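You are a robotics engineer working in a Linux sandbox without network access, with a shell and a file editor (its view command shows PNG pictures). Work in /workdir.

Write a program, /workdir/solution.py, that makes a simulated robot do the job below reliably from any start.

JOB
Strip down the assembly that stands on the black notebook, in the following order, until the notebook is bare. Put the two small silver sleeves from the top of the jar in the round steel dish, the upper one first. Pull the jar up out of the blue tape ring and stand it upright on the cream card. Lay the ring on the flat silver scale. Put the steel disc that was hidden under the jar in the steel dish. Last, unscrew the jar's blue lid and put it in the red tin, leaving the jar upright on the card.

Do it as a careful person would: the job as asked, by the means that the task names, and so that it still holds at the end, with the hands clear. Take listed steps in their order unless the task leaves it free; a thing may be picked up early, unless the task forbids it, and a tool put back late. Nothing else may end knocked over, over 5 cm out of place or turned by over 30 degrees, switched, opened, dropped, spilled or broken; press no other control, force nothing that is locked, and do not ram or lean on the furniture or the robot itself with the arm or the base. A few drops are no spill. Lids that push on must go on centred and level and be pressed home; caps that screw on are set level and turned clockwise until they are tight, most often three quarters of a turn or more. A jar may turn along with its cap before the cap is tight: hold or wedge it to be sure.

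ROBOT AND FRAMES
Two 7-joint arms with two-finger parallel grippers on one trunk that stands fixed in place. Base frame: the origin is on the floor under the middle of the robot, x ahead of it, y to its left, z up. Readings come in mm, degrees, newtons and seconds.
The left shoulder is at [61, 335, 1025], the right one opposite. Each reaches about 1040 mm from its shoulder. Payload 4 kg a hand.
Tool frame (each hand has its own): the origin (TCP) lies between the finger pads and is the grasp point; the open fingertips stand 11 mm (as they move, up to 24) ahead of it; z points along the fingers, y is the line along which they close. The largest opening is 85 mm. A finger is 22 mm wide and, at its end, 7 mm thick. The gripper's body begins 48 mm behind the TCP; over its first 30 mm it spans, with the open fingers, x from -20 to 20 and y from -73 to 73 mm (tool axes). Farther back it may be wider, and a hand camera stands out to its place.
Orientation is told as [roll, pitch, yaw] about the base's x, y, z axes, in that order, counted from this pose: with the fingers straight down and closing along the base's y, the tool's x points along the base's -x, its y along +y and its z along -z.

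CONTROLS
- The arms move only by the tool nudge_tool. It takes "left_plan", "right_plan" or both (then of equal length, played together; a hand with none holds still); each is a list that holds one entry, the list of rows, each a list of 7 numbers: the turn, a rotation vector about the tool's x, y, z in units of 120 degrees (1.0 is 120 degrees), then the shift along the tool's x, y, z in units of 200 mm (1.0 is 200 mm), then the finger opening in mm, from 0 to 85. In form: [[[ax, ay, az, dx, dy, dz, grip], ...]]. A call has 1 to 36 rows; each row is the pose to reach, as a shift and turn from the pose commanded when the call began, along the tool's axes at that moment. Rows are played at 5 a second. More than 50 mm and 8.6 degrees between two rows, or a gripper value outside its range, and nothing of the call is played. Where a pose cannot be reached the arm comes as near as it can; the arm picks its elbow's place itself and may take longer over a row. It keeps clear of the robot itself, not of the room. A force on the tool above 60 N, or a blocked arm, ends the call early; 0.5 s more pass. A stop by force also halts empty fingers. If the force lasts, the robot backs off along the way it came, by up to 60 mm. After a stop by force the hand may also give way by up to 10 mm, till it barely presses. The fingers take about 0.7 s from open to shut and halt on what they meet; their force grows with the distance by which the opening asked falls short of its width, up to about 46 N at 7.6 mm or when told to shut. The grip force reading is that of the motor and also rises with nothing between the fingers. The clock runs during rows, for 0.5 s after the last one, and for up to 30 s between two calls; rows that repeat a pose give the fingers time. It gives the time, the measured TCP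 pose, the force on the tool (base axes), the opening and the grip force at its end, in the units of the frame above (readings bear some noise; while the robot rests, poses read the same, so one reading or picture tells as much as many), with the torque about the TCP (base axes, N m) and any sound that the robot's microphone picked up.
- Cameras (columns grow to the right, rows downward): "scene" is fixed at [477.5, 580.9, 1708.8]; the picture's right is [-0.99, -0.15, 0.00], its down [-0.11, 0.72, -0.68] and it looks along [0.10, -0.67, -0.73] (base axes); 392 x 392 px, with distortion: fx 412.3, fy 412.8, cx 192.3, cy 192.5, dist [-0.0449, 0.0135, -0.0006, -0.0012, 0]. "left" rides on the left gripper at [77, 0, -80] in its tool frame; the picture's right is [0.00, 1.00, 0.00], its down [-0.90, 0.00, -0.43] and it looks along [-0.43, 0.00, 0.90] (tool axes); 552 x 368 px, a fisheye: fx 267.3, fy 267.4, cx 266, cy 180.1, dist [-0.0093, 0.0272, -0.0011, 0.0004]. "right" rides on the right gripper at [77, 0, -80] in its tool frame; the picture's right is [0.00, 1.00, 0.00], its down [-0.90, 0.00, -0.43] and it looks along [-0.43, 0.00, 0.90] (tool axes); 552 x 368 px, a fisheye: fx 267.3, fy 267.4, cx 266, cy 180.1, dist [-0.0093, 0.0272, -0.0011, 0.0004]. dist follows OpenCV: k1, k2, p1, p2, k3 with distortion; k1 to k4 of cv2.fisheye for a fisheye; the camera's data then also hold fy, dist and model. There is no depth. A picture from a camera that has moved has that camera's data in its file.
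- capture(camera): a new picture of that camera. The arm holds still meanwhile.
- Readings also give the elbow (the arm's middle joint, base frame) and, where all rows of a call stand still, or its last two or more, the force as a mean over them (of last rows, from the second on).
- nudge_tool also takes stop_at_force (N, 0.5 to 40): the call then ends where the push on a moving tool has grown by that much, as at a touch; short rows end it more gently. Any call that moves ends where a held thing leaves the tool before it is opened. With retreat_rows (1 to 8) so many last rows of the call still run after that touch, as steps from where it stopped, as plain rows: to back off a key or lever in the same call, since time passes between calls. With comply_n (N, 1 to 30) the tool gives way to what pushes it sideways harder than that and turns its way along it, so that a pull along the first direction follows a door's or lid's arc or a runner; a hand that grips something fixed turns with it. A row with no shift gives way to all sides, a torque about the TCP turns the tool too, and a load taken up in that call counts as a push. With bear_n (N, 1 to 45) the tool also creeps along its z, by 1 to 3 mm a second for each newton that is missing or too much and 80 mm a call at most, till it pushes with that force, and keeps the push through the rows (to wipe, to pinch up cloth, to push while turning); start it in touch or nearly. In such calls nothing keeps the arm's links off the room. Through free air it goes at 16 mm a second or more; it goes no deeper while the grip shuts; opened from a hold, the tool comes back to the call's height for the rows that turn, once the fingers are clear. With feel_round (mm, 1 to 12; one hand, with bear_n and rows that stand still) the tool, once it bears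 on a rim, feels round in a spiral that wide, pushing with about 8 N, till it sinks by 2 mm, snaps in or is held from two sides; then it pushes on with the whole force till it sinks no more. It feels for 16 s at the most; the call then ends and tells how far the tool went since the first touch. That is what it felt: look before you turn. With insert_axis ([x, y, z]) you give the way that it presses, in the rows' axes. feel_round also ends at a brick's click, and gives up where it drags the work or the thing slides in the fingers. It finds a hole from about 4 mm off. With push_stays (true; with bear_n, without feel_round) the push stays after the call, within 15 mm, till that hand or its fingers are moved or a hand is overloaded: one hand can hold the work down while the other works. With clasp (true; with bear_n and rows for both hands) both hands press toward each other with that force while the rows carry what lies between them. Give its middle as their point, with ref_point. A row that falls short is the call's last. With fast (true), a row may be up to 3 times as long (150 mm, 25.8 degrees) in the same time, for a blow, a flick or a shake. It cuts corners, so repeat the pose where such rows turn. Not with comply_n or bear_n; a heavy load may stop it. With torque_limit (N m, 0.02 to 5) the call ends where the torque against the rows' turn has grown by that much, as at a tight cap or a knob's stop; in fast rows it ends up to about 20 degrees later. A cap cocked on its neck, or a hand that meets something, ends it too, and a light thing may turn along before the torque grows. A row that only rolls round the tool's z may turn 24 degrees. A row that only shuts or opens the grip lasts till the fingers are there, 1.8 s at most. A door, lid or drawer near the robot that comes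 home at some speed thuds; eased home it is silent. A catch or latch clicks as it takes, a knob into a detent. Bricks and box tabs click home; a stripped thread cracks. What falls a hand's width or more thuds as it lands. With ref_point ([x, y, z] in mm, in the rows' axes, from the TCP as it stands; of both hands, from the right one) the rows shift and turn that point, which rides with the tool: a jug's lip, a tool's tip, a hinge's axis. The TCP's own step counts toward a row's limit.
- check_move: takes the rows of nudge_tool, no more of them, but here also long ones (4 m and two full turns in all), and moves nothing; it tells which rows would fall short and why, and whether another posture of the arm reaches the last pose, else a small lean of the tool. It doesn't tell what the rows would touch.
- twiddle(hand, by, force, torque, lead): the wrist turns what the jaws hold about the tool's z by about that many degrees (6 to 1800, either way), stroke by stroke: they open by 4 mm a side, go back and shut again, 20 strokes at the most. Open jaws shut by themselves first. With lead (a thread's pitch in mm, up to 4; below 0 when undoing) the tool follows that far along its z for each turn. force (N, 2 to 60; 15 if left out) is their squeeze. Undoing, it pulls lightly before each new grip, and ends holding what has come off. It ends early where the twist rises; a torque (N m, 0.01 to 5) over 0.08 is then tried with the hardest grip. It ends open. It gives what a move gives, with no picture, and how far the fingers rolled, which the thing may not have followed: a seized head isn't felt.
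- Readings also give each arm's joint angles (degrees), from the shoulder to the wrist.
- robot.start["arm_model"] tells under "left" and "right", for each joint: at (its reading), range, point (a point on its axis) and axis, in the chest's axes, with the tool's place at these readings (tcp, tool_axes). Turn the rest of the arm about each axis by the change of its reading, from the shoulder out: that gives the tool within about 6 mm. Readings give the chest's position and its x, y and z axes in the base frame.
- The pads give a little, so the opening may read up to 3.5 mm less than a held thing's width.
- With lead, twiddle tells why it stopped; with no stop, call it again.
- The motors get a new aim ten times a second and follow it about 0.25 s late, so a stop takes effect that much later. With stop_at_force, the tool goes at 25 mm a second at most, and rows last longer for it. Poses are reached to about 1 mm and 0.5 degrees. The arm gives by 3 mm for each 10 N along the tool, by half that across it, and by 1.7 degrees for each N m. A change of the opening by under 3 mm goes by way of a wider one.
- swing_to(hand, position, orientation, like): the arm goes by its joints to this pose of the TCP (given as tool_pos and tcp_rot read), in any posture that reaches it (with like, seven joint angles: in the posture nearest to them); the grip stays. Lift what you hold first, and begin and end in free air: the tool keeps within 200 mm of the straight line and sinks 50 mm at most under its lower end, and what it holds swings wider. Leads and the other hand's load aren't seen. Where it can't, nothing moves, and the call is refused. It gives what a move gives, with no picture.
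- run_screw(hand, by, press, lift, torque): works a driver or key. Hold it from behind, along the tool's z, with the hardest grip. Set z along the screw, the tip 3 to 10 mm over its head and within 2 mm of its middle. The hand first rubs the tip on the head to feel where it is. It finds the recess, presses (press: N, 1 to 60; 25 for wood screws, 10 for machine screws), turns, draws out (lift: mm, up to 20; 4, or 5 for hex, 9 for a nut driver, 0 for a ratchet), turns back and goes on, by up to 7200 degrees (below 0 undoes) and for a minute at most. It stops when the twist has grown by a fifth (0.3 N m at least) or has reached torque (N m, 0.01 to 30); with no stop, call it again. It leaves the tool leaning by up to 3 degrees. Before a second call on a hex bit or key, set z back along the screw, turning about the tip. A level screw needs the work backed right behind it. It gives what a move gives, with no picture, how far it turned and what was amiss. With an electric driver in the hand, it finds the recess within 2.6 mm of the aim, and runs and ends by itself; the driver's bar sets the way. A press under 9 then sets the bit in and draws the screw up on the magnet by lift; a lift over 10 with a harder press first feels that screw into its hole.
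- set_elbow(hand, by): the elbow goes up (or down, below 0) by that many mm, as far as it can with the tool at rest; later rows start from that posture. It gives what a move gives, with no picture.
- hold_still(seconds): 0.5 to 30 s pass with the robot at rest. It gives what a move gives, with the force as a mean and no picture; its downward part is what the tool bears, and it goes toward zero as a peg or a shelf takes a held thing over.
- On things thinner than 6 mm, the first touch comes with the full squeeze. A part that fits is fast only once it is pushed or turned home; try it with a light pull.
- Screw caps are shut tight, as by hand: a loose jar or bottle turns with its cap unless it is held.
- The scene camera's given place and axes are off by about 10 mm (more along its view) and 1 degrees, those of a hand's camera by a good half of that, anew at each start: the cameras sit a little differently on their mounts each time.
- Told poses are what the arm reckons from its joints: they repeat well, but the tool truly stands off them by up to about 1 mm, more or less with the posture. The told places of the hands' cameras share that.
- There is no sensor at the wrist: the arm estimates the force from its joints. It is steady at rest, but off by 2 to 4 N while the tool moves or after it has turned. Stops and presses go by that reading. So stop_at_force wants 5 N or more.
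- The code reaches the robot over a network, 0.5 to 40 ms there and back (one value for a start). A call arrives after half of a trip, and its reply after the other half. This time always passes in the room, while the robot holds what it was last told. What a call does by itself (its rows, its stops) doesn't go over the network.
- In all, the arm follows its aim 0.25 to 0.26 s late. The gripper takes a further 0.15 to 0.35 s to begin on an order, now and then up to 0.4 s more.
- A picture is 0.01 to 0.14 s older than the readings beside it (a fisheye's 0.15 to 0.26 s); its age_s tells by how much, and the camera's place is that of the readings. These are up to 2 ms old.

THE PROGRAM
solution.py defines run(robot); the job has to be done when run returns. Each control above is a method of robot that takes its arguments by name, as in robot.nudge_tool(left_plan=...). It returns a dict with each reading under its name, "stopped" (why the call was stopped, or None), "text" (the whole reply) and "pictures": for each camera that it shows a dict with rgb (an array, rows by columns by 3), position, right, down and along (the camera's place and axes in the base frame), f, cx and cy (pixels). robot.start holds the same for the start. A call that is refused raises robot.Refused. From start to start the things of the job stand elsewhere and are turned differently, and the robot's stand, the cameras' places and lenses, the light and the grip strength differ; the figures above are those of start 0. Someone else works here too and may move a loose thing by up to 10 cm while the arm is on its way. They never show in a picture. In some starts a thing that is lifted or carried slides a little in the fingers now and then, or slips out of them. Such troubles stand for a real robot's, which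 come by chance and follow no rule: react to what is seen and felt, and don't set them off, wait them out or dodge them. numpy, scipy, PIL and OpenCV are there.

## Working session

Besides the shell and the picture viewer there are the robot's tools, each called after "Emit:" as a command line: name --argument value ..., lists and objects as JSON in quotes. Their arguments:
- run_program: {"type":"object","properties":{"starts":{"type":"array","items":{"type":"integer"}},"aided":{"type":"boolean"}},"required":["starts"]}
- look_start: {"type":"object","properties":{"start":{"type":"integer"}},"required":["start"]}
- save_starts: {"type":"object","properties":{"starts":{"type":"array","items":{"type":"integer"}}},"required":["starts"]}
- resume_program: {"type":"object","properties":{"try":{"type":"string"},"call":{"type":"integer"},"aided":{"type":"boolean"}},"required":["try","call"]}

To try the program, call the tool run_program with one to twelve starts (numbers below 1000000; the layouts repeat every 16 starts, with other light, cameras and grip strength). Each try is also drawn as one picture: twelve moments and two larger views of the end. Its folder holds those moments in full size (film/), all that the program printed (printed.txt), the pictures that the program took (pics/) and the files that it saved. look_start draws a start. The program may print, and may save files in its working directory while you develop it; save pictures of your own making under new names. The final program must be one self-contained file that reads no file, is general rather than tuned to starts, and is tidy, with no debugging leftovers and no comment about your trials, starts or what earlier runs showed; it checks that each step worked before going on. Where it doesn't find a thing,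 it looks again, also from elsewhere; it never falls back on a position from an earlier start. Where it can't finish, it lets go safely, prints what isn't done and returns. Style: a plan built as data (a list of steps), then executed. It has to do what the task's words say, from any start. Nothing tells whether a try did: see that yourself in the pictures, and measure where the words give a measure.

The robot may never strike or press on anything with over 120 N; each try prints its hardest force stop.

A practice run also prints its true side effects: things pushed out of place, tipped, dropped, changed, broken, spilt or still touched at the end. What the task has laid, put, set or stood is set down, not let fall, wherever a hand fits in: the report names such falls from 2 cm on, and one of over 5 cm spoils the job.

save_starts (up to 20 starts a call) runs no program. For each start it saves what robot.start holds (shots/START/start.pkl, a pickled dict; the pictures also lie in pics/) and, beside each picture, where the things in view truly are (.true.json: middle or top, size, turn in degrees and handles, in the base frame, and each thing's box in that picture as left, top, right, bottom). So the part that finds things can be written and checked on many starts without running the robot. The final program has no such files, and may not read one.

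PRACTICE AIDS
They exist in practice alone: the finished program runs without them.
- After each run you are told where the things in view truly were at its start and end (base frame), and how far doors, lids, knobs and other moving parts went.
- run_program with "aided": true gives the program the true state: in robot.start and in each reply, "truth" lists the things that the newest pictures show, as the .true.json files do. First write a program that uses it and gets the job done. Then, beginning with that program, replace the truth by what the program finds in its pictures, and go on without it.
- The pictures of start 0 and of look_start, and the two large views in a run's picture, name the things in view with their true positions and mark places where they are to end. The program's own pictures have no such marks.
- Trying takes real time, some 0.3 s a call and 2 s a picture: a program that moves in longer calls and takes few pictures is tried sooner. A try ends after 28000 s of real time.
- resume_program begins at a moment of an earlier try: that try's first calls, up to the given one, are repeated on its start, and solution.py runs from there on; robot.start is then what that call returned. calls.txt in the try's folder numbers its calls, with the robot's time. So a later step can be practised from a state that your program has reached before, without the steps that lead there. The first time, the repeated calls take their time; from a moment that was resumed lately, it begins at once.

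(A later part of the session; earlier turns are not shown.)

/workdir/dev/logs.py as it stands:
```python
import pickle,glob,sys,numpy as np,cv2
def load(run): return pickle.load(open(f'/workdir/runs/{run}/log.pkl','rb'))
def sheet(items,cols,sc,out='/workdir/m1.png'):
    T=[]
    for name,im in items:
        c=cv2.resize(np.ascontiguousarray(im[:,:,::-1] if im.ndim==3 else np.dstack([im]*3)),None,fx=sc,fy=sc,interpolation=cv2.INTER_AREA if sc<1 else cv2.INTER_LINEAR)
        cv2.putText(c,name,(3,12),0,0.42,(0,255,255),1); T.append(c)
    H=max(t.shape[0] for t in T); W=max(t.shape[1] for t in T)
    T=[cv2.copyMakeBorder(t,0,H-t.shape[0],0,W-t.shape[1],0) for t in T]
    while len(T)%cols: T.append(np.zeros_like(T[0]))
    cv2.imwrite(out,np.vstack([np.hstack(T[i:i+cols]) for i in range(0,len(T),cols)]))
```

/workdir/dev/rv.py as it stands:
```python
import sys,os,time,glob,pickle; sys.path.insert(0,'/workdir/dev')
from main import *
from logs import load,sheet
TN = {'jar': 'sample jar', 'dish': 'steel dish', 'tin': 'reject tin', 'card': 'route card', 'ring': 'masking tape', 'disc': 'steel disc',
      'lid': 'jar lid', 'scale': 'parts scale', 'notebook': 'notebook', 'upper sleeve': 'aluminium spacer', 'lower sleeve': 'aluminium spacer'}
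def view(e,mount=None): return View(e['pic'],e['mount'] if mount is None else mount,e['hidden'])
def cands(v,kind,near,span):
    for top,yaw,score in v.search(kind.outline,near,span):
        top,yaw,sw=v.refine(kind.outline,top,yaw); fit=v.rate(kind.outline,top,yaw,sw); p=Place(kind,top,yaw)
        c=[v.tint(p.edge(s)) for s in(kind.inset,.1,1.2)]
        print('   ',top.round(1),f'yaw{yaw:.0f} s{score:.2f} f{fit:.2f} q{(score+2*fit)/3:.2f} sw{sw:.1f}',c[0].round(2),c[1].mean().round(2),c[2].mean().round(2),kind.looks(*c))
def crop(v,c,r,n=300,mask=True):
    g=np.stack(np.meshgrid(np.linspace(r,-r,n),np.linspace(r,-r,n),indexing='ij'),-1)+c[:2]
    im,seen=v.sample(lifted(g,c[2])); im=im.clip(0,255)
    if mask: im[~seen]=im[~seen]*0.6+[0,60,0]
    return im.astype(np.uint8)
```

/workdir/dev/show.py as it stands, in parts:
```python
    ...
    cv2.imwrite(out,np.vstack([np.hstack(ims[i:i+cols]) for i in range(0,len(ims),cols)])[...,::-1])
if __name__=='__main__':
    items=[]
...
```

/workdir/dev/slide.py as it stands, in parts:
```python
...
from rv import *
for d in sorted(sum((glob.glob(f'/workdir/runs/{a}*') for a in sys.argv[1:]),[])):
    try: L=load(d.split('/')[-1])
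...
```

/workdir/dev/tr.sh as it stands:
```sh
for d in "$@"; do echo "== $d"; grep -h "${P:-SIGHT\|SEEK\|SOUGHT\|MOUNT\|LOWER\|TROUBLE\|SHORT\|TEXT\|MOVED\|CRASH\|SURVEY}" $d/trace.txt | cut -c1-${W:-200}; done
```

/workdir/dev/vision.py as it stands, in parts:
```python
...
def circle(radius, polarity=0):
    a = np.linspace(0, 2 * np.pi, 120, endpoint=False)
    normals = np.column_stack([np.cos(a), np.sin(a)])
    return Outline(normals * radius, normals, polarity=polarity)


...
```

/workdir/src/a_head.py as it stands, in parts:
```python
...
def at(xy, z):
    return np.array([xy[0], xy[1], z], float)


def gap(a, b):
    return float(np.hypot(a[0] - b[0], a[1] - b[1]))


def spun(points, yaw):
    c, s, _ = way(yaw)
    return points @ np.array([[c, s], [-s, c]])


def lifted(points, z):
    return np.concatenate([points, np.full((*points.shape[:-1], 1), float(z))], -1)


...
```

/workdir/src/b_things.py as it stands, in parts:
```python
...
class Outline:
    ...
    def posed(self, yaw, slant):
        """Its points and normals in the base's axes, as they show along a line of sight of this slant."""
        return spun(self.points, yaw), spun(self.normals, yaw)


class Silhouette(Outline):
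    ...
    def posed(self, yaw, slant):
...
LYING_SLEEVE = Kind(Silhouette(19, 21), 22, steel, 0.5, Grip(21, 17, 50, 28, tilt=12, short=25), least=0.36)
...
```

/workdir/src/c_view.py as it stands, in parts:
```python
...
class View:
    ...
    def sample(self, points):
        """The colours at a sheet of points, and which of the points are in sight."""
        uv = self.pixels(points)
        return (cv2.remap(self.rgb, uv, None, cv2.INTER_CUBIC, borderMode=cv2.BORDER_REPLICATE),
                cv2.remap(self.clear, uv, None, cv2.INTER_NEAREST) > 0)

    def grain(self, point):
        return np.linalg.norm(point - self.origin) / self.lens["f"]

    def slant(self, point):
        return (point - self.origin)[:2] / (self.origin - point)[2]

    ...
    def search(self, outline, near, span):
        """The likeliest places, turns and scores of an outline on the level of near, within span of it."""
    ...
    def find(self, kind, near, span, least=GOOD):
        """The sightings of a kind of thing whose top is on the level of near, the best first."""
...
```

Emit:
run_program --starts '[70,78,79,81]' --aided true

```text
start 70: the program ran to its end; ended at 381 s after 171 calls; force stops 0; side effects: none; picture: runs/015_start70/film.png
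truly, at the start (base frame, mm): aluminium spacer middle [670.0, -2.0, 1046.0], turned -90.0 degrees; steel dish middle [612.0, 338.0, 918.0], turned -79.0 degrees; aluminium spacer middle [670.0, -2.0, 1026.0], turned -90.0 degrees; sample jar middle [670.0, -2.0, 969.0], turned -90.0 degrees; route card middle [624.0, -187.0, 900.0], turned 167.0 degrees; masking tape middle [670.0, -2.0, 925.0], turned -90.0 degrees; parts scale pan top [688.0, -362.0, 918.0], turned -90.0 degrees; steel disc middle [670.0, -2.0, 919.0], turned -90.0 degrees; reject tin middle [793.0, -150.0, 918.0], turned -72.0 degrees; jar lid middle [670.0, -2.0, 1009.0], turned -90.0 degrees
truly, at the end (base frame, mm): aluminium spacer middle [587.0, 331.0, 915.0], turned -157.0 degrees; steel dish middle [612.0, 338.0, 918.0], turned -78.0 degrees; aluminium spacer middle [595.0, 358.0, 914.0], turned -7.0 degrees; sample jar middle [670.0, -2.0, 969.0], turned -90.0 degrees; route card middle [624.0, -187.0, 900.0], turned 167.0 degrees; masking tape middle [670.0, -2.0, 925.0], turned -90.0 degrees; parts scale pan top [688.0, -362.0, 918.0], turned -90.0 degrees; steel disc middle [670.0, -2.0, 919.0], turned -90.0 degrees; reject tin middle [793.0, -150.0, 918.0], turned -72.0 degrees; parts scale tare button middle [584.0, -417.0, 919.0], slid to -0.0 (shut 0.0, open 2.0); parts scale middle [670.0, -362.0, 909.0], turned -90.0 degrees; vee block middle [790.0, 498.0, 914.0], turned -90.0 degrees; aluminium tag middle [775.0, 598.0, 901.0], turned -93.0 degrees; orange switch cable middle [913.0, -554.0, 1069.0]; jar lid middle [670.0, -2.0, 1009.0], turned -90.0 degrees; aluminium tag middle [830.0, 598.0, 901.0], turned -89.0 degrees
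truly, parts that move: parts scale tare button slides from 0 (shut) to 2 (open) mm: -0 at the start, -0 to -0 on the way, -0 at the end
While trying to put the upper sleeve in the dish: the upper sleeve slipped out of the fingers
While trying to put the upper sleeve in the dish: the upper sleeve slipped out of the fingers
While trying to put the lower sleeve in the dish: the lower sleeve slipped out of the fingers
While trying to put the lower sleeve in the dish: the lower sleeve slipped out of the fingers
The job is done.

start 78: the program ran to its end; ended at 423 s after 177 calls; force stops 0; side effects: none; picture: runs/015_start78/film.png
truly, at the start (base frame, mm): aluminium spacer middle [609.0, 100.0, 1046.0], turned -90.0 degrees; steel dish middle [567.0, 351.0, 918.0], turned 40.0 degrees; aluminium spacer middle [609.0, 100.0, 1026.0], turned -90.0 degrees; sample jar middle [609.0, 100.0, 969.0], turned -90.0 degrees; route card middle [538.0, -70.0, 900.0], turned -101.0 degrees; masking tape middle [609.0, 100.0, 925.0], turned -90.0 degrees; parts scale pan top [627.0, -260.0, 918.0], turned -90.0 degrees; steel disc middle [609.0, 100.0, 919.0], turned -90.0 degrees; reject tin middle [801.0, -267.0, 918.0], turned 116.0 degrees; jar lid middle [609.0, 100.0, 1009.0], turned -90.0 degrees; parts scale tare button middle [523.0, -315.0, 919.0], slid to -0.0 (shut 0.0, open 2.0); parts scale middle [609.0, -260.0, 909.0], turned -90.0 degrees; notebook middle [609.0, 100.0, 906.0], turned -90.0 degrees
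truly, at the end (base frame, mm): aluminium spacer middle [576.0, 296.0, 911.0], turned 64.0 degrees; steel dish middle [567.0, 351.0, 918.0], turned 40.0 degrees; aluminium spacer middle [545.0, 337.0, 914.0], turned -51.0 degrees; sample jar middle [609.0, 100.0, 969.0], turned -90.0 degrees; route card middle [538.0, -70.0, 900.0], turned -101.0 degrees; masking tape middle [609.0, 100.0, 925.0], turned -90.0 degrees; parts scale pan top [627.0, -260.0, 918.0], turned -90.0 degrees; steel disc middle [609.0, 100.0, 919.0], turned -90.0 degrees; reject tin middle [801.0, -267.0, 918.0], turned 116.0 degrees; parts scale tare button middle [523.0, -315.0, 919.0], slid to -0.0 (shut 0.0, open 2.0); jar lid middle [609.0, 100.0, 1009.0], turned -90.0 degrees; notebook middle [609.0, 100.0, 906.0], turned -90.0 degrees; parts scale middle [609.0, -260.0, 909.0], turned -90.0 degrees; orange switch cable middle [913.0, -504.0, 1069.0]; vee block middle [729.0, 600.0, 914.0], turned -90.0 degrees; start button middle [795.0, -712.0, 962.0], slid to -0.0 (shut 0.0, open 4.0)
truly, parts that move: parts scale tare button slides from 0 (shut) to 2 (open) mm: -0 at the start, -0 to -0 on the way, -0 at the end; start button slides from 0 (shut) to 4 (open) mm: -0 at the start, -0 to -0 on the way, -0 at the end
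While trying to put the upper sleeve in the dish: the upper sleeve slipped out of the fingers
While trying to put the upper sleeve in the dish: the upper sleeve slipped out of the fingers
While trying to put the upper sleeve in the dish: the fingers met something above the upper sleeve
While trying to put the upper sleeve in the dish: the fingers met something above the upper sleeve
While trying to slide the lower sleeve aside: the lower sleeve slipped out of the fingers
While trying to slide the lower sleeve aside: the lower sleeve slipped out of the fingers
Not done: put the upper sleeve in the dish; slide the upper sleeve aside; put the lower sleeve in the dish

start 79: the program ran to its end; ended at 315 s after 139 calls; force stops 0; side effects: none; picture: runs/015_start79/film.png
truly, at the start (base frame, mm): aluminium spacer middle [606.0, 100.0, 1046.0], turned -90.0 degrees; steel dish middle [622.0, 272.0, 918.0], turned 137.0 degrees; aluminium spacer middle [606.0, 100.0, 1026.0], turned -90.0 degrees; sample jar middle [606.0, 100.0, 969.0], turned -90.0 degrees; route card middle [584.0, -66.0, 900.0], turned 81.0 degrees; masking tape middle [606.0, 100.0, 925.0], turned -90.0 degrees; parts scale pan top [624.0, -260.0, 918.0], turned -90.0 degrees; steel disc middle [606.0, 100.0, 919.0], turned -90.0 degrees; reject tin middle [802.0, 33.0, 918.0], turned -130.0 degrees; jar lid middle [606.0, 100.0, 1009.0], turned -90.0 degrees; parts scale tare button middle [520.0, -315.0, 919.0], slid to -0.0 (shut 0.0, open 2.0); notebook middle [606.0, 100.0, 906.0], turned -90.0 degrees; parts scale middle [606.0, -260.0, 909.0], turned -90.0 degrees
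truly, at the end (base frame, mm): aluminium spacer middle [617.0, 298.0, 914.0], turned -14.0 degrees; steel dish middle [623.0, 273.0, 918.0], turned 137.0 degrees; aluminium spacer middle [643.0, 291.0, 915.0], turned 131.0 degrees; sample jar middle [606.0, 100.0, 969.0], turned -90.0 degrees; route card middle [584.0, -66.0, 900.0], turned 81.0 degrees; masking tape middle [606.0, 100.0, 925.0], turned -90.0 degrees; parts scale pan top [624.0, -260.0, 918.0], turned -90.0 degrees; steel disc middle [606.0, 100.0, 919.0], turned -90.0 degrees; reject tin middle [802.0, 33.0, 918.0], turned -130.0 degrees; jar lid middle [606.0, 100.0, 1009.0], turned -90.0 degrees; notebook middle [606.0, 100.0, 906.0], turned -90.0 degrees; parts scale tare button middle [520.0, -315.0, 919.0], slid to -0.0 (shut 0.0, open 2.0); parts scale middle [606.0, -260.0, 909.0], turned -90.0 degrees; vee block middle [726.0, 600.0, 914.0], turned -90.0 degrees; orange switch cable middle [913.0, -504.0, 1069.0]; sample stand middle [836.0, 600.0, 912.0], turned -90.0 degrees
truly, parts that move: parts scale tare button slides from 0 (shut) to 2 (open) mm: -0 at the start, -0 to -0 on the way, -0 at the end; start button slides from 0 (shut) to 4 (open) mm: -0 at the start, -0 to -0 on the way, -0 at the end
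While trying to put the upper sleeve in the dish: the upper sleeve slipped out of the fingers
While trying to put the lower sleeve in the dish: the lower sleeve slipped out of the fingers
While trying to put the lower sleeve in the dish: the lower sleeve slipped out of the fingers
The job is done.

start 81: the program ran to its end; ended at 354 s after 153 calls; force stops 0; side effects: none; picture: runs/015_start81/film.png
truly, at the start (base frame, mm): aluminium spacer middle [627.0, 100.0, 1046.0], turned -90.0 degrees; steel dish middle [765.0, 391.0, 918.0], turned -66.0 degrees; aluminium spacer middle [627.0, 100.0, 1026.0], turned -90.0 degrees; sample jar middle [627.0, 100.0, 969.0], turned -90.0 degrees; route card middle [612.0, -61.0, 900.0], turned 180.0 degrees; masking tape middle [627.0, 100.0, 925.0], turned -90.0 degrees; parts scale pan top [645.0, -260.0, 918.0], turned -90.0 degrees; steel disc middle [627.0, 100.0, 919.0], turned -90.0 degrees; reject tin middle [808.0, -138.0, 918.0], turned 7.0 degrees; jar lid middle [627.0, 100.0, 1009.0], turned -90.0 degrees; parts scale tare button middle [541.0, -315.0, 919.0], slid to -0.0 (shut 0.0, open 2.0); parts scale middle [627.0, -260.0, 909.0], turned -90.0 degrees; notebook middle [627.0, 100.0, 906.0], turned -90.0 degrees
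truly, at the end (base frame, mm): aluminium spacer middle [724.0, 481.0, 914.0], turned -53.0 degrees; steel dish middle [750.0, 485.0, 918.0], turned -64.0 degrees; aluminium spacer middle [739.0, 461.0, 914.0], turned -107.0 degrees; sample jar middle [627.0, 100.0, 969.0], turned -90.0 degrees; route card middle [612.0, -61.0, 900.0], turned 180.0 degrees; masking tape middle [627.0, 100.0, 925.0], turned -90.0 degrees; parts scale pan top [645.0, -260.0, 918.0], turned -90.0 degrees; steel disc middle [627.0, 100.0, 919.0], turned -90.0 degrees; reject tin middle [808.0, -138.0, 918.0], turned 7.0 degrees; vee block middle [747.0, 600.0, 914.0], turned -90.0 degrees; sample stand middle [857.0, 600.0, 912.0], turned -90.0 degrees; parts scale tare button middle [541.0, -315.0, 919.0], slid to -0.0 (shut 0.0, open 2.0); aluminium tag middle [732.0, 700.0, 901.0], turned -93.0 degrees; aluminium tag middle [787.0, 700.0, 901.0], turned -89.0 degrees; parts scale middle [627.0, -260.0, 909.0], turned -90.0 degrees; aluminium tag middle [842.0, 700.0, 901.0], turned -85.0 degrees
truly, parts that move: parts scale tare button slides from 0 (shut) to 2 (open) mm: -0 at the start, -0 to -0 on the way, -0 at the end; start button slides from 0 (shut) to 4 (open) mm: -0 at the start, -0 to -0 on the way, -0 at the end
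While trying to put the upper sleeve in the dish: the upper sleeve slipped out of the fingers
While trying to put the upper sleeve in the dish: the upper sleeve slipped out of the fingers
While trying to put the lower sleeve in the dish: the lower sleeve slipped out of the fingers
While trying to put the lower sleeve in the dish: the lower sleeve slipped out of the fingers
The job is done.
```

```bash
cd /workdir && P="SIGHT\|SEEK\|LOWER\|TROUBLE\|MOVED\|CRASH\|DROP\|STEP [ps]" W=250 sh dev/tr.sh runs/015* | sed 's/ sleeve//g; s/  */ /g; s/, /,/g; s/Trouble//'
```

```text
== runs/015_start70
 104.0 STEP put the upper in the dish
 113.3 SIGHT 20 upper [ 669.7 -2.5 1056. ] q0.97 moved0.5 err[-0.3 -0.5 0. ] 
 119.4 DROP upper 3 [ 650. 57. 1081.]
 122.8 TROUBLE ('the upper slipped out of the fingers')
 127.2 SEEK 21 upper 32.3s [([653,66,935],0.61,True),([653,68,920],0.57,False),([653,66,935],0.56,True)] true [([653.0,67.0,923.0],0),([670.0,-2.0,1026.0],0)]
 160.3 SIGHT 22 upper [652.8 66.9 933. ] q0.95 moved1.2 err[-0.2 -0.1 0. ] 
 168.2 DROP upper 2 [644. 98. 983.]
 171.4 TROUBLE ('the upper slipped out of the fingers')
 175.8 SEEK 23 upper 35.0s [([623,124,922],0.65,True),([623,124,922],0.65,True),([623,124,922],0.52,True)] true [([620.0,120.0,911.0],90),([670.0,-2.0,1026.0],0)]
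 209.1 SIGHT 24 upper [619.2 119.2 922. ] q0.79 moved5.7 err[-0.8 -0.8 -2. ] LYING
 221.3 SIGHT 25 dish [612.2 337.5 935. ] q0.87 moved0.5 err[ 0.2 -0.5 0. ] 
 228.2 LOWER 0.4
 234.3 SIGHT 26 dish [612.2 337.3 935. ] q0.83 moved0.2 err[ 0.2 -0.7 0. ] 
 234.3 SIGHT 26 upper [616.7 336.6 926. ] q0.60 moved4.5 err[ 2.7 -0.4 -2. ] LYING
 234.3 STEP slide the upper aside
 246.0 SIGHT 27 dish [612.3 337. 935. ] q0.84 moved0.3 err[-0.7 0. 0. ] 
 246.0 SIGHT 27 upper [588.2 329.8 926. ] q0.67 moved5.1 err[-0.8 0.8 -2. ] LYING
 246.0 STEP put the lower in the dish
 250.9 SIGHT 28 lower [ 669.9 -1.9 1036. ] q0.97 moved0.6 err[-0.1 0.1 0. ] 
 257.6 DROP lower 4 [ 644. 83. 1061.]
 261.1 TROUBLE ('the lower slipped out of the fingers')
 265.5 SEEK 29 lower 29.3s [([647,116,920],0.86,False),([647,116,920],0.71,False),([668,-166,922],0.68,True)] true [([589.0,329.0,915.0],90),([647.0,115.0,910.0],0)]
 298.0 SIGHT 30 lower [646.5 115.1 920. ] q0.96 moved0.8 err[-0.5 0.1 0. ] 
 304.8 DROP lower 5 [613. 223. 977.]
 308.4 TROUBLE ('the lower slipped out of the fingers')
 312.6 SEEK 31 lower 31.2s [([617,231,920],0.87,False),([618,229,922],0.49,True),([600,310,926],0.42,True)] true [([589.0,329.0,915.0],90),([617.0,230.0,910.0],0)]
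 345.8 SIGHT 32 lower [617.2 230. 920. ] q0.98 moved0.7 err[ 0.2 -0. 0. ] 
 355.6 SIGHT 33 dish [612.8 337.3 935. ] q0.79 moved0.6 err[-0.2 0.3 0. ] 
 362.6 LOWER 0.0
 368.7 SIGHT 34 dish [612.6 337.2 935. ] q0.85 moved0.2 err[-0.4 0.2 0. ] 
 368.7 SIGHT 34 upper [583.4 328.1 926. ] q0.65 moved5.5 err[-5.6 -0.9 -2. ] LYING
 368.7 SIGHT 34 lower [612.8 337.2 924. ] q0.94 moved0.2 err[-0.2 0.2 0. ] 
 368.7 STEP slide the lower aside
 380.8 SIGHT 35 dish [611.6 337.9 935. ] q0.86 moved1.2 err[-0.4 -0.1 0. ] 
 380.8 SIGHT 35 upper [590.8 331.9 926. ] q0.58 moved9.0 err[ 3.8 0.9 -2. ] LYING
 380.8 SIGHT 35 lower [594.2 357.6 924. ] q0.95 moved5.6 err[-0.8 -0.4 0. ] 
== runs/015_start78
 105.6 STEP put the upper in the dish
 114.4 SIGHT 20 upper [ 608.9 99.1 1056. ] q0.97 moved0.2 err[-0.1 -0.9 0. ] 
 120.5 DROP upper 8 [567. 240. 995.]
 124.8 TROUBLE ('the upper slipped out of the fingers')
 129.2 SEEK 21 upper 35.8s [([575,246,920],0.95,False),([575,246,920],0.77,False),([574,246,922],0.65,True)] true [([575.0,247.0,910.0],0),([609.0,100.0,1026.0],0)]
 162.8 SIGHT 22 upper [574.8 245.7 920. ] q0.97 moved0.3 err[-0.2 -1.3 0. ] 
 169.9 DROP upper 2 [562. 273. 980.]
 172.8 TROUBLE ('the upper slipped out of the fingers')
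 177.4 SEEK 23 upper 35.7s [([570,327,926],0.42,True),([584,104,1038],0.49,True),([635,79,935],0.49,True)] true [([575.0,296.0,911.0],90),([609.0,100.0,1026.0],0)]
 210.8 SIGHT 24 upper NONE 
 214.7 SIGHT 25 upper NONE 
 217.8 SIGHT 26 upper NONE 
 221.6 SEEK 27 upper 34.6s [([598,367,926],0.55,True),([588,363,926],0.5,True),([617,380,922],0.5,True)] true [([575.0,296.0,911.0],90),([609.0,100.0,1026.0],0)]
 254.8 SIGHT 28 upper [578.9 336.8 926. ] q0.38 moved35.9 err[ 3.9 40.8 0. ] LYING
 257.4 SIGHT 29 upper [577.4 300.6 926. ] q0.37 moved36.3 err[2.4 4.6 0. ] LYING
 260.1 SIGHT 30 upper [576.7 298.7 926. ] q0.44 moved2.0 err[1.7 2.7 0. ] LYING
 266.1 TROUBLE ('the fingers met something above the upper')
 272.2 SIGHT 31 upper [576.3 300.5 926. ] q0.41 moved1.8 err[0.3 4.5 0. ] LYING
 278.4 TROUBLE ('the fingers met something above the upper')
 279.9 STEP slide the lower aside
 285.0 SIGHT 32 lower [ 609. 99. 1036.] q0.98 moved0.2 err[-0. -1. 0.] 
 291.4 DROP lower 3 [ 589. 156. 1061.]
 294.7 TROUBLE ('the lower slipped out of the fingers')
 298.8 SEEK 33 lower 32.6s [([591,357,926],0.51,True),([595,206,922],0.47,True),([594,151,960],0.49,True)] true [([576.0,295.0,911.0],90),([590.0,208.0,911.0],90)]
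 332.7 SIGHT 34 lower NONE 
 336.7 SIGHT 35 lower [589.8 208. 922. ] q0.47 moved5.4 err[-0.2 -0. -3. ] LYING
 345.7 DROP lower 7 [563. 282. 977.]
 349.9 TROUBLE ('the lower slipped out of the fingers')
 354.4 SEEK 36 lower 31.9s [([515,259,920],0.91,False),([514,259,922],0.55,True),([514,259,922],0.54,True)] true [([576.0,296.0,911.0],90),([515.0,260.0,910.0],180)]
 387.5 SIGHT 37 lower [514.8 259. 920. ] q0.97 moved0.4 err[-0.2 -1. 0. ] 
 397.3 SIGHT 38 dish [567.5 350.1 935. ] q0.78 moved1.5 err[ 0.5 -0.9 0. ] 
 404.3 LOWER -0.5
 410.8 SIGHT 39 dish [567.3 350.1 935. ] q0.84 moved0.2 err[ 0.3 -0.9 0. ] 
 410.8 SIGHT 39 lower [566.7 348.9 924. ] q0.91 moved1.3 err[-0.3 -1.1 0. ] 
 422.5 SIGHT 40 dish [566.8 350. 935. ] q0.84 moved0.5 err[-0.2 -1. 0. ] 
 422.5 SIGHT 40 lower [544.6 336.3 924. ] q0.92 moved1.6 err[-0.4 -0.7 0. ] 
== runs/015_start79
 104.2 STEP put the upper in the dish
 113.8 SIGHT 20 upper [ 606.9 100.9 1056. ] q0.98 moved0.9 err[0.9 0.9 0. ] 
 120.9 DROP upper 9 [594. 277. 995.]
 125.1 TROUBLE ('the upper slipped out of the fingers')
 129.1 SEEK 21 upper 35.0s [([617,298,924],0.88,False),([616,300,926],0.51,True),([595,281,926],0.46,True)] true [([615.0,297.0,914.0],0),([606.0,100.0,1026.0],0)]
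 162.1 SIGHT 22 upper [615.8 297.2 924. ] q0.97 moved1.5 err[0.8 0.2 0. ] 
 164.6 SIGHT 23 dish [622.5 272.8 935. ] q0.87 moved1.7 err[0.5 0.8 0. ] 
 164.6 SIGHT 23 upper [615.7 297.2 924. ] q0.96 moved1.6 err[0.7 0.2 0. ] 
 164.6 STEP slide the upper aside
 164.6 STEP put the lower in the dish
 168.7 SIGHT 24 lower [ 607.1 100.8 1036. ] q0.98 moved0.1 err[1.1 0.8 0. ] 
 174.9 DROP lower 5 [ 608. 197. 1039.]
 178.6 TROUBLE ('the lower slipped out of the fingers')
 184.3 SEEK 25 lower 31.9s [([559,222,922],0.65,True),([590,281,926],0.54,True),([590,281,926],0.54,True)] true [([615.0,297.0,914.0],0),([558.0,221.0,911.0],90)]
 217.6 SIGHT 26 lower [558.5 221.3 922. ] q0.60 moved1.0 err[ 0.5 0.3 -1. ] LYING
 226.8 DROP lower 6 [571. 238. 977.]
 231.1 TROUBLE ('the lower slipped out of the fingers')
 235.4 SEEK 27 lower 30.6s [([585,227,922],0.58,True),([590,229,922],0.52,True),([593,280,926],0.51,True)] true [([615.0,297.0,914.0],0),([583.0,226.0,911.0],90)]
 268.5 SIGHT 28 lower [583.8 226.5 922. ] q0.53 moved1.1 err[ 0.8 0.5 -1. ] LYING
 281.8 SIGHT 29 dish [623. 272.6 935. ] q0.80 moved0.6 err[1. 0.6 0. ] 
 290.7 LOWER 2.3
 298.3 SIGHT 30 dish [622.3 272.8 935. ] q0.82 moved0.7 err[0.3 0.8 0. ] 
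 298.3 SIGHT 30 upper [615.5 297.3 924. ] q0.94 moved0.1 err[0.5 0.3 0. ] 
 298.3 SIGHT 30 lower [622.6 275.6 926. ] q0.68 moved2.9 err[0.6 0.6 0. ] LYING
 298.3 STEP slide the lower aside
 315.1 SIGHT 31 dish [623.7 273.3 935. ] q0.85 moved1.5 err[0.7 0.3 0. ] 
 315.1 SIGHT 31 upper [618.7 298.2 924. ] q0.82 moved1.8 err[1.7 0.2 0. ] 
 315.1 SIGHT 31 lower [643.3 290.7 926. ] q0.66 moved4.5 err[ 0.3 -0.3 -2. ] LYING
== runs/015_start81
 104.6 STEP put the upper in the dish
 113.3 SIGHT 20 upper [ 627.1 100.9 1056. ] q0.97 moved0.5 err[0.1 0.9 0. ] 
 119.5 DROP upper 11 [715. 338. 995.]
 124.0 TROUBLE ('the upper slipped out of the fingers')
 128.7 MOVED steel dish [765. 391. 918.] [750. 485. 918.]
 128.7 SEEK 21 upper 35.7s [([719,333,920],0.78,False),([853,389,922],0.69,True),([718,332,922],0.46,True)] true [([719.0,331.0,910.0],0),([627.0,100.0,1026.0],0)]
 162.0 SIGHT 22 upper [718.7 331.9 920. ] q0.96 moved1.0 err[-0.3 0.9 0. ] 
 170.9 SIGHT 23 dish [749.7 485.9 935. ] q0.82 moved94.8 err[-0.3 0.9 0. ] 
 170.9 DROP upper 5 [720. 480. 995.]
 174.4 TROUBLE ('the upper slipped out of the fingers')
 179.3 SEEK 24 upper 35.6s [([725,483,924],0.9,False),([853,389,922],0.67,True),([853,389,922],0.57,True)] true [([725.0,482.0,914.0],0),([627.0,100.0,1026.0],0)]
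 212.6 SIGHT 25 upper [724.5 482.8 924. ] q0.95 moved0.3 err[-0.5 0.8 0. ] 
 215.0 SIGHT 26 dish [749.6 486. 935. ] q0.91 moved0.2 err[-0.4 1. 0. ] 
 215.0 SIGHT 26 upper [724.8 482.2 924. ] q0.95 moved0.7 err[-0.2 0.2 0. ] 
 215.0 STEP slide the upper aside
 215.0 STEP put the lower in the dish
 220.3 SIGHT 27 lower [ 627. 101.1 1036. ] q0.97 moved0.2 err[-0. 1.1 0. ] 
 227.4 DROP lower 14 [706. 427. 995.]
 232.4 TROUBLE ('the lower slipped out of the fingers')
 237.0 SEEK 28 lower 31.2s [([720,439,920],0.94,False),([854,389,922],0.7,True),([722,440,922],0.47,True)] true [([725.0,482.0,914.0],0),([720.0,437.0,910.0],0)]
 270.1 SIGHT 29 lower [719.7 438.2 920. ] q0.97 moved0.9 err[-0.3 1.2 0. ] 
 278.2 DROP lower 2 [717. 441. 980.]
 281.2 TROUBLE ('the lower slipped out of the fingers')
 285.9 SEEK 30 lower 31.9s [([682,439,920],0.94,False),([853,388,922],0.65,True),([684,439,922],0.5,True)] true [([725.0,482.0,914.0],0),([683.0,437.0,910.0],180)]
 319.0 SIGHT 31 lower [682.2 438.1 920. ] q0.96 moved0.5 err[-0.8 1.1 0. ] 
 327.7 SIGHT 32 dish [749.9 486.4 935. ] q0.89 moved0.4 err[-0.1 1.4 0. ] 
 334.9 LOWER -0.1
 341.0 SIGHT 33 dish [750.1 486.2 935. ] q0.85 moved0.3 err[0.1 1.2 0. ] 
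 341.0 SIGHT 33 upper [726. 482.6 924. ] q0.92 moved0.7 err[1. 0.6 0. ] 
 341.0 SIGHT 33 lower [751.1 487.6 924. ] q0.94 moved1.7 err[0.1 0.6 0. ] 
 341.0 STEP slide the lower aside
 353.8 SIGHT 34 dish [749.3 486. 935. ] q0.86 moved0.8 err[-0.7 1. 0. ] 
 353.8 SIGHT 34 upper [724. 482.3 924. ] q0.94 moved1.2 err[-0. 1.3 0. ] 
 353.8 SIGHT 34 lower [738.1 462.2 924. ] q0.95 moved1.1 err[-0.9 1.2 0. ] 
```

```bash
cd /workdir && cat > dev/ly.py <<'E'
import sys; sys.path.insert(0,'/workdir/dev')
from rv import *
def lying(pats):
    out=[]
    for d in sorted(sum((glob.glob(f'/workdir/runs/{a}*') for a in pats),[])):
        L=load(d.split('/')[-1])
        for i,e in enumerate(L):
            for t in e['truth']:
                if t['name']=='aluminium spacer' and 80<t['tilt']<100:
                    c=np.array(t['centre'],float)+[0,0,11]; v=view(e)
                    if np.linalg.norm(v.slant(c))<0.65 and v.sample(c[None,None])[1].all(): out.append((d[-7:].replace('start','')+f'#{i}',v,c,t['yaw']+90,L,i))
    return out
if __name__=='__main__':
    T=[]
    for n,v,c,yaw,L,i in lying(sys.argv[1:]):
        f=v.find(LYING_SLEEVE,c,35,0.2); im=crop(v,c,32,192)
        if f:
            p,_=LYING_SLEEVE.outline.posed(f[0].yaw,v.slant(c)); p=p+(f[0].top-c)[:2]
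            for q in p[::5]: cv2.circle(im,(int(96-q[1]*3),int(96-q[0]*3)),0,(0,255,0),-1)
        T.append((f'{n} d{v.origin[2]-c[2]:.0f} '+(f'q{f[0].quality:.2f} e{gap(f[0].top,c):.0f}' if f else ''),im))
    sheet(T[:40],8,1); print(len(T))
E
python3 dev/ly.py 014_start70 015
```

```text
34
```

View /workdir/m1.png

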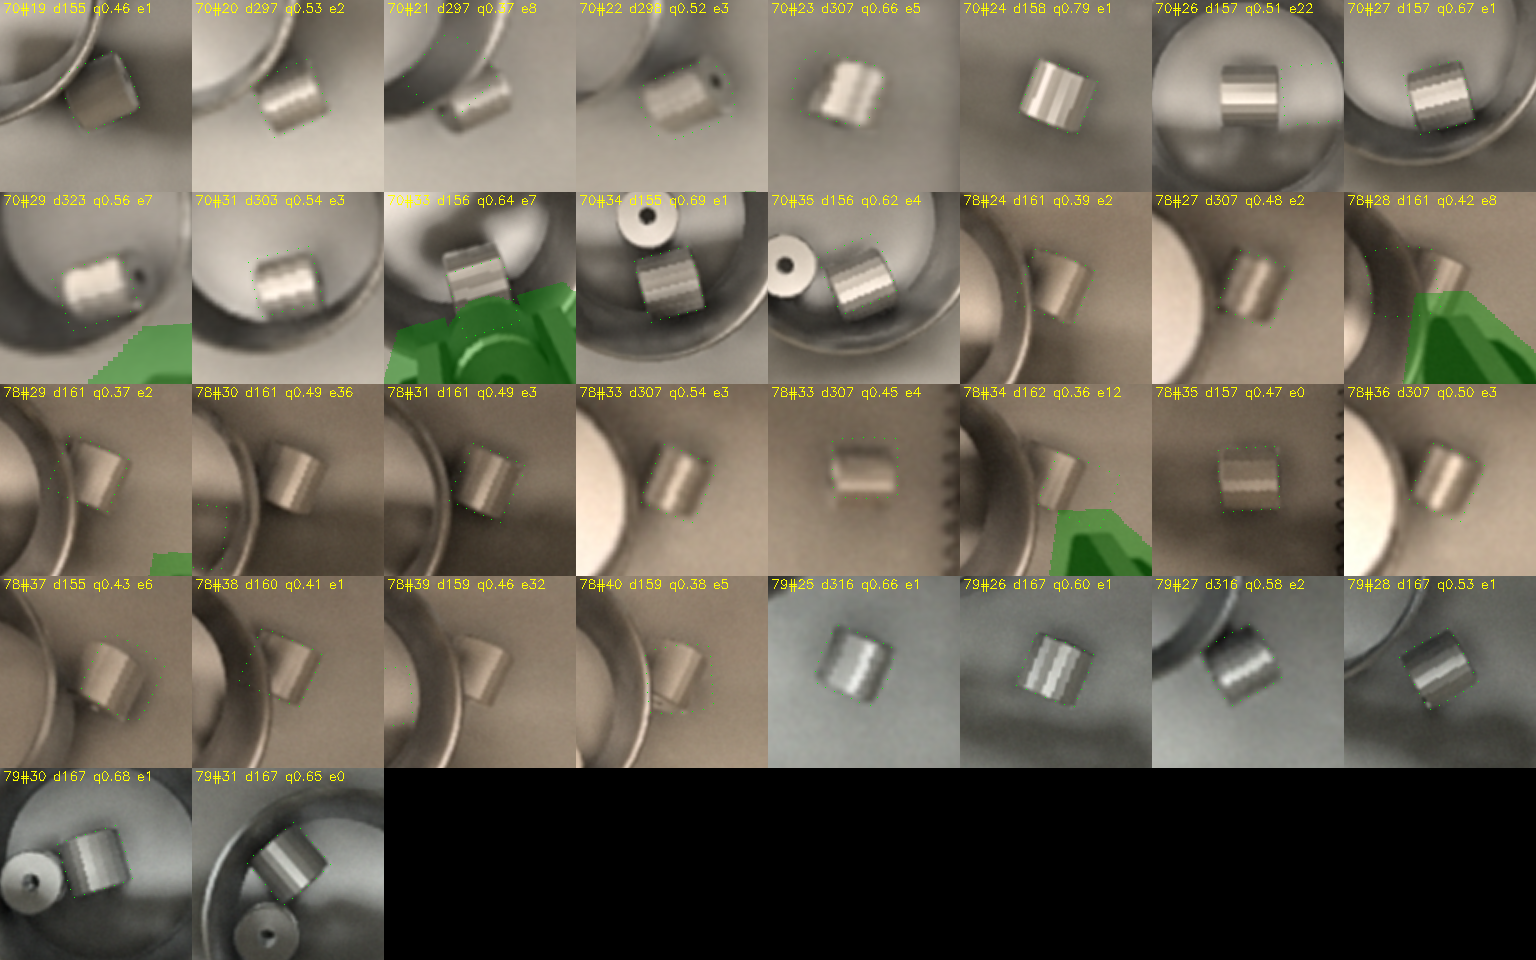

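```bash
cd /workdir && cat > /tmp/t.py <<'E'
import sys; sys.path.insert(0,'/workdir/dev')
from ly import *
from scipy.ndimage import map_coordinates
D=lying(['014_start70','015'])
def barrel(v,near,span,L=19,R=11,noise=2.0,step=1.0,mode=0):
    cell=max(0.8,0.8*v.grain(near)); n=int((span+28)/cell); best=[]
    s=v.slant(near); sh=(v.origin[2]-near[2])/(v.origin[2]-near[2]+4)
    res=[]
    for yaw in range(0,180,10):
        lw,cw=spun(s,-yaw); w=np.hypot(1,cw)
        g=np.stack(np.mgrid[-n:n+1,-n:n+1],-1)*cell
        im,seen=v.sample(lifted(spun(g,yaw)+near[:2],near[2])); im=cv2.GaussianBlur(im.mean(2),(0,0),0.7)
        h=int(round((L/2-1.8)/cell)); o=int(round((L/2+2.3)/cell))
        mean=cv2.blur(im,(1,2*h+1)); var=cv2.blur(im*im,(1,2*h+1))-mean**2
        e1=(np.roll(im,o,0)-mean); e2=(np.roll(im,-o,0)-mean)
        ys=np.arange(-int(9.5*w/cell),int(9.5*w/cell)+1)*cell/w
        dx=(lw*np.sqrt(R*R-ys**2)+lw*cw*ys)/w-lw*R; dy=ys*w-cw*R
        K=np.zeros((2*int(26/cell)+1,)*2,np.float32); c=K.shape[0]//2
        np.add.at(K,((dx/cell).round().astype(int)+c,(dy/cell).round().astype(int)+c),1/len(ys))
        F=lambda a:cv2.filter2D(a.astype(np.float32),-1,K)
        r=np.sqrt(F(np.maximum(var,0))+noise**2)
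        if mode==0: a,b=np.sqrt(F(e1**2)),np.sqrt(F(e2**2))
        elif mode==1: a,b=(np.sqrt(np.maximum(F(e**2)-F(e)**2,0)) for e in (e1,e2))
        else: a,b=F(abs(e1)),F(abs(e2))
        st=np.sqrt(np.maximum(F(mean**2)-F(mean)**2,0))
        m=np.minimum(np.minimum(a,b),1.5*st)
        sc=m/(m+2*r)*(F(cv2.blur(seen*1.0,(1,2*o+1)))>0.9)
        P=spun(g,yaw)+near[:2]; ok=np.abs(P-near[:2]).max(-1)<=span
        res.append(np.column_stack([P[ok],np.full(ok.sum(),yaw),sc[ok]]))
    return np.vstack(res)
if __name__=='__main__':
  for mode in (0,1,2):
    out=[]
    for n,v,c,yaw,L,i in D:
        r=barrel(v,c,35,mode=mode); d=np.linalg.norm(r[:,:2]-c[:2],axis=1)
        t=r[d<9][r[d<9,3].argmax()]; f=r[d>=9,3].max()
        out.append((n,t[3],f,gap(t,c),(t[2]-yaw+90)%180-90))
    print(mode,' '.join(f'{n}:{t:.2f}/{f:.2f},e{e:.0f}' for n,t,f,e,y in out)); print('  wins',sum(t>f for n,t,f,e,y in out),'mean err',np.mean([o[3] for o in out]))
E
time python3 /tmp/t.py
```

```text
0 70#19:0.69/0.75,e3 70#20:0.77/0.78,e9 70#21:0.67/0.67,e9 70#22:0.77/0.76,e1 70#23:0.87/0.84,e6 70#24:0.86/0.86,e9 70#26:0.84/0.80,e0 70#27:0.72/0.74,e7 70#29:0.83/0.77,e3 70#31:0.76/0.73,e1 70#33:0.64/0.77,e0 70#34:0.80/0.81,e6 70#35:0.81/0.76,e2 78#24:0.73/0.74,e8 78#27:0.79/0.77,e1 78#28:0.61/0.70,e6 78#29:0.65/0.75,e5 78#30:0.73/0.73,e3 78#31:0.69/0.75,e3 78#33:0.78/0.77,e1 78#33:0.82/0.82,e9 78#34:0.60/0.70,e2 78#35:0.80/0.78,e3 78#36:0.77/0.78,e8 78#37:0.75/0.72,e6 78#38:0.66/0.74,e9 78#39:0.68/0.73,e9 78#40:0.68/0.70,e9 79#25:0.74/0.73,e9 79#26:0.77/0.75,e9 79#27:0.82/0.76,e2 79#28:0.83/0.78,e8 79#30:0.77/0.82,e2 79#31:0.82/0.77,e1
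  wins 16 mean err 4.889942966408974
1 70#19:0.68/0.65,e2 70#20:0.77/0.78,e9 70#21:0.67/0.66,e9 70#22:0.76/0.70,e6 70#23:0.84/0.81,e6 70#24:0.83/0.83,e9 70#26:0.84/0.73,e0 70#27:0.71/0.70,e7 70#29:0.74/0.74,e7 70#31:0.73/0.70,e7 70#33:0.63/0.68,e5 70#34:0.74/0.79,e7 70#35:0.81/0.75,e2 78#24:0.68/0.68,e9 78#27:0.76/0.76,e1 78#28:0.59/0.64,e6 78#29:0.65/0.68,e5 78#30:0.68/0.61,e2 78#31:0.65/0.65,e1 78#33:0.77/0.76,e0 78#33:0.80/0.81,e9 78#34:0.57/0.68,e4 78#35:0.76/0.76,e9 78#36:0.74/0.77,e8 78#37:0.74/0.72,e7 78#38:0.63/0.71,e9 78#39:0.65/0.70,e9 78#40:0.66/0.65,e7 79#25:0.74/0.73,e9 79#26:0.73/0.71,e9 79#27:0.82/0.76,e2 79#28:0.82/0.78,e8 79#30:0.75/0.74,e2 79#31:0.76/0.74,e1
  wins 19 mean err 5.668652968723405
2 70#19:0.62/0.73,e3 70#20:0.74/0.72,e2 70#21:0.62/0.62,e7 70#22:0.75/0.69,e6 70#23:0.86/0.81,e5 70#24:0.85/0.83,e6 70#26:0.83/0.79,e0 70#27:0.70/0.69,e7 70#29:0.82/0.75,e2 70#31:0.73/0.70,e1 70#33:0.61/0.73,e8 70#34:0.78/0.78,e5 70#35:0.77/0.70,e2 78#24:0.66/0.70,e9 78#27:0.76/0.69,e1 78#28:0.53/0.65,e5 78#29:0.61/0.75,e5 78#30:0.68/0.71,e2 78#31:0.64/0.74,e2 78#33:0.76/0.69,e1 78#33:0.77/0.75,e1 78#34:0.56/0.63,e3 78#35:0.77/0.71,e1 78#36:0.73/0.72,e1 78#37:0.72/0.67,e6 78#38:0.59/0.74,e9 78#39:0.60/0.70,e9 78#40:0.63/0.68,e7 79#25:0.68/0.66,e7 79#26:0.71/0.68,e2 79#27:0.79/0.69,e2 79#28:0.79/0.70,e6 79#30:0.74/0.82,e2 79#31:0.80/0.77,e1
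  wins 20 mean err 3.951280895908417
real	0m25.921s
user	0m25.862s
sys	0m0.204s
```

```bash
cd /workdir && cat > /tmp/t2.py <<'E'
import sys; sys.path.insert(0,'/workdir/dev')
from ly import *
D=lying(['014_start70','015'])
class S2(Outline):
    reach=40.0
    def __init__(s,L,R,ne,rows,ns,span=0.95,flank=0):
        super().__init__(L,2*R,0.5); s.yaws=np.arange(0,180,10.); t=np.linspace(-1,1,12)
        s.lines=[np.column_stack([np.full(12,e*L/2),t*R*span]) for e in (1,-1)]*ne+[np.column_stack([t*(L/2-1.5),np.full(12,y*R)]) for y in rows]+[np.column_stack([t*(L/2-1.5),np.full(12,y*R)]) for y in (1,-1)]*ns
        s.lines=np.array(s.lines)
    def posed(s,yaw,slant):
        (lw,cw),R=spun(slant,-yaw),s.half[1]; w=np.hypot(1,cw); x,y=s.lines[...,0],s.lines[...,1]
        bow=lw*np.sqrt(np.maximum(R*R-y*y,0))+lw*cw*y
        p=spun(np.stack([x+bow/w,y*w],-1),yaw)-slant*R
        n=spun(np.gradient(p,axis=1).reshape(-1,2),-90)
        return p.reshape(-1,2),n/np.linalg.norm(n,axis=1,keepdims=True)
def test(o,verbose=False):
    out=[]
    for n,v,c,yaw,L,i in D:
        r=list(v.search(o,c,35)); t=[p for p in r if gap(p[0],c)<7]; f=[p for p in r if gap(p[0],c)>=9]
        out.append((n,t[0][2] if t else 0,f[0][2] if f else 0,gap(t[0][0],c) if t else 9,(t[0][1]-yaw+90)%180-90 if t else 0))
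    if verbose: print(' '.join(f'{n}:{t:.2f}/{f:.2f},e{e:.0f},y{y:.0f}' for n,t,f,e,y in out))
    return f"wins {sum(t>f for n,t,f,e,y in out)} margin {np.mean([t-f for n,t,f,e,y in out]):.3f} true {np.mean([o[1] for o in out]):.2f} err {np.mean([o[3] for o in out]):.1f}"
if __name__=='__main__':
  print('old',test(LYING_SLEEVE.outline))
  for L in (18,19,20):
    for ne,rows,ns in ((1,(),1),(2,(-.6,-.2,.2,.6),0),(2,(-.6,-.2,.2,.6),1),(3,(-.7,-.35,0,.35,.7),1),(4,(-.7,-.35,0,.35,.7),1),(3,(-.7,-.35,0,.35,.7),2)):
        print(L,ne,rows,ns,test(S2(L,10.5,ne,rows,ns,0.85)))
  print(test(S2(19,10.5,3,(-.7,-.35,0,.35,.7),1,0.85),True))
E
time python3 /tmp/t2.py
```

```text
old wins 25 margin 0.087 true 0.51 err 2.8
18 1 () 1 wins 27 margin 0.084 true 0.53 err 3.2
18 2 (-0.6, -0.2, 0.2, 0.6) 0 wins 31 margin 0.164 true 0.54 err 2.9
18 2 (-0.6, -0.2, 0.2, 0.6) 1 wins 32 margin 0.176 true 0.52 err 1.9
18 3 (-0.7, -0.35, 0, 0.35, 0.7) 1 wins 31 margin 0.157 true 0.50 err 2.1
18 4 (-0.7, -0.35, 0, 0.35, 0.7) 1 wins 28 margin 0.116 true 0.46 err 2.7
18 3 (-0.7, -0.35, 0, 0.35, 0.7) 2 wins 30 margin 0.159 true 0.52 err 2.2
19 1 () 1 wins 28 margin 0.106 true 0.55 err 2.8
19 2 (-0.6, -0.2, 0.2, 0.6) 0 wins 32 margin 0.188 true 0.57 err 3.0
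19 2 (-0.6, -0.2, 0.2, 0.6) 1 wins 34 margin 0.201 true 0.55 err 2.3
19 3 (-0.7, -0.35, 0, 0.35, 0.7) 1 wins 30 margin 0.175 true 0.53 err 2.4
19 4 (-0.7, -0.35, 0, 0.35, 0.7) 1 wins 29 margin 0.146 true 0.51 err 2.4
19 3 (-0.7, -0.35, 0, 0.35, 0.7) 2 wins 32 margin 0.173 true 0.54 err 2.4
20 1 () 1 wins 26 margin 0.095 true 0.53 err 2.6
20 2 (-0.6, -0.2, 0.2, 0.6) 0 wins 31 margin 0.176 true 0.55 err 2.5
20 2 (-0.6, -0.2, 0.2, 0.6) 1 wins 32 margin 0.179 true 0.53 err 2.6
20 3 (-0.7, -0.35, 0, 0.35, 0.7) 1 wins 32 margin 0.169 true 0.53 err 2.5
20 4 (-0.7, -0.35, 0, 0.35, 0.7) 1 wins 29 margin 0.149 true 0.52 err 2.6
20 3 (-0.7, -0.35, 0, 0.35, 0.7) 2 wins 31 margin 0.168 true 0.53 err 2.7
70#19:0.33/0.33,e1,y6 70#20:0.48/0.34,e2,y6 70#21:0.35/0.36,e2,y-14 70#22:0.50/0.34,e2,y6 70#23:0.58/0.40,e4,y1 70#24:0.78/0.37,e0,y1 70#26:0.67/0.41,e1,y0 70#27:0.60/0.31,e1,y-5 70#29:0.61/0.35,e1,y-5 70#31:0.48/0.38,e0,y5 70#33:0.48/0.43,e5,y-5 70#34:0.65/0.40,e1,y5 70#35:0.62/0.40,e4,y-3 78#24:0.51/0.37,e1,y4 78#27:0.47/0.30,e3,y4 78#28:0.41/0.34,e2,y4 78#29:0.48/0.31,e2,y4 78#30:0.56/0.36,e1,y4 78#31:0.57/0.32,e4,y4 78#33:0.52/0.34,e3,y-6 78#33:0.51/0.37,e4,y-1 78#34:0.37/0.42,e1,y4 78#35:0.53/0.34,e4,y-1 78#36:0.49/0.28,e3,y-4 78#37:0.57/0.29,e4,y6 78#38:0.37/0.36,e1,y6 78#39:0.37/0.41,e2,y-4 78#40:0.40/0.29,e7,y-4 79#25:0.55/0.26,e2,y2 79#26:0.63/0.31,e2,y2 79#27:0.52/0.39,e6,y1 79#28:0.60/0.27,e2,y1 79#30:0.71/0.49,e2,y4 79#31:0.72/0.41,e1,y-1
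wins 30 margin 0.175 true 0.53 err 2.4
real	0m42.850s
user	0m42.865s
sys	0m0.160s
```

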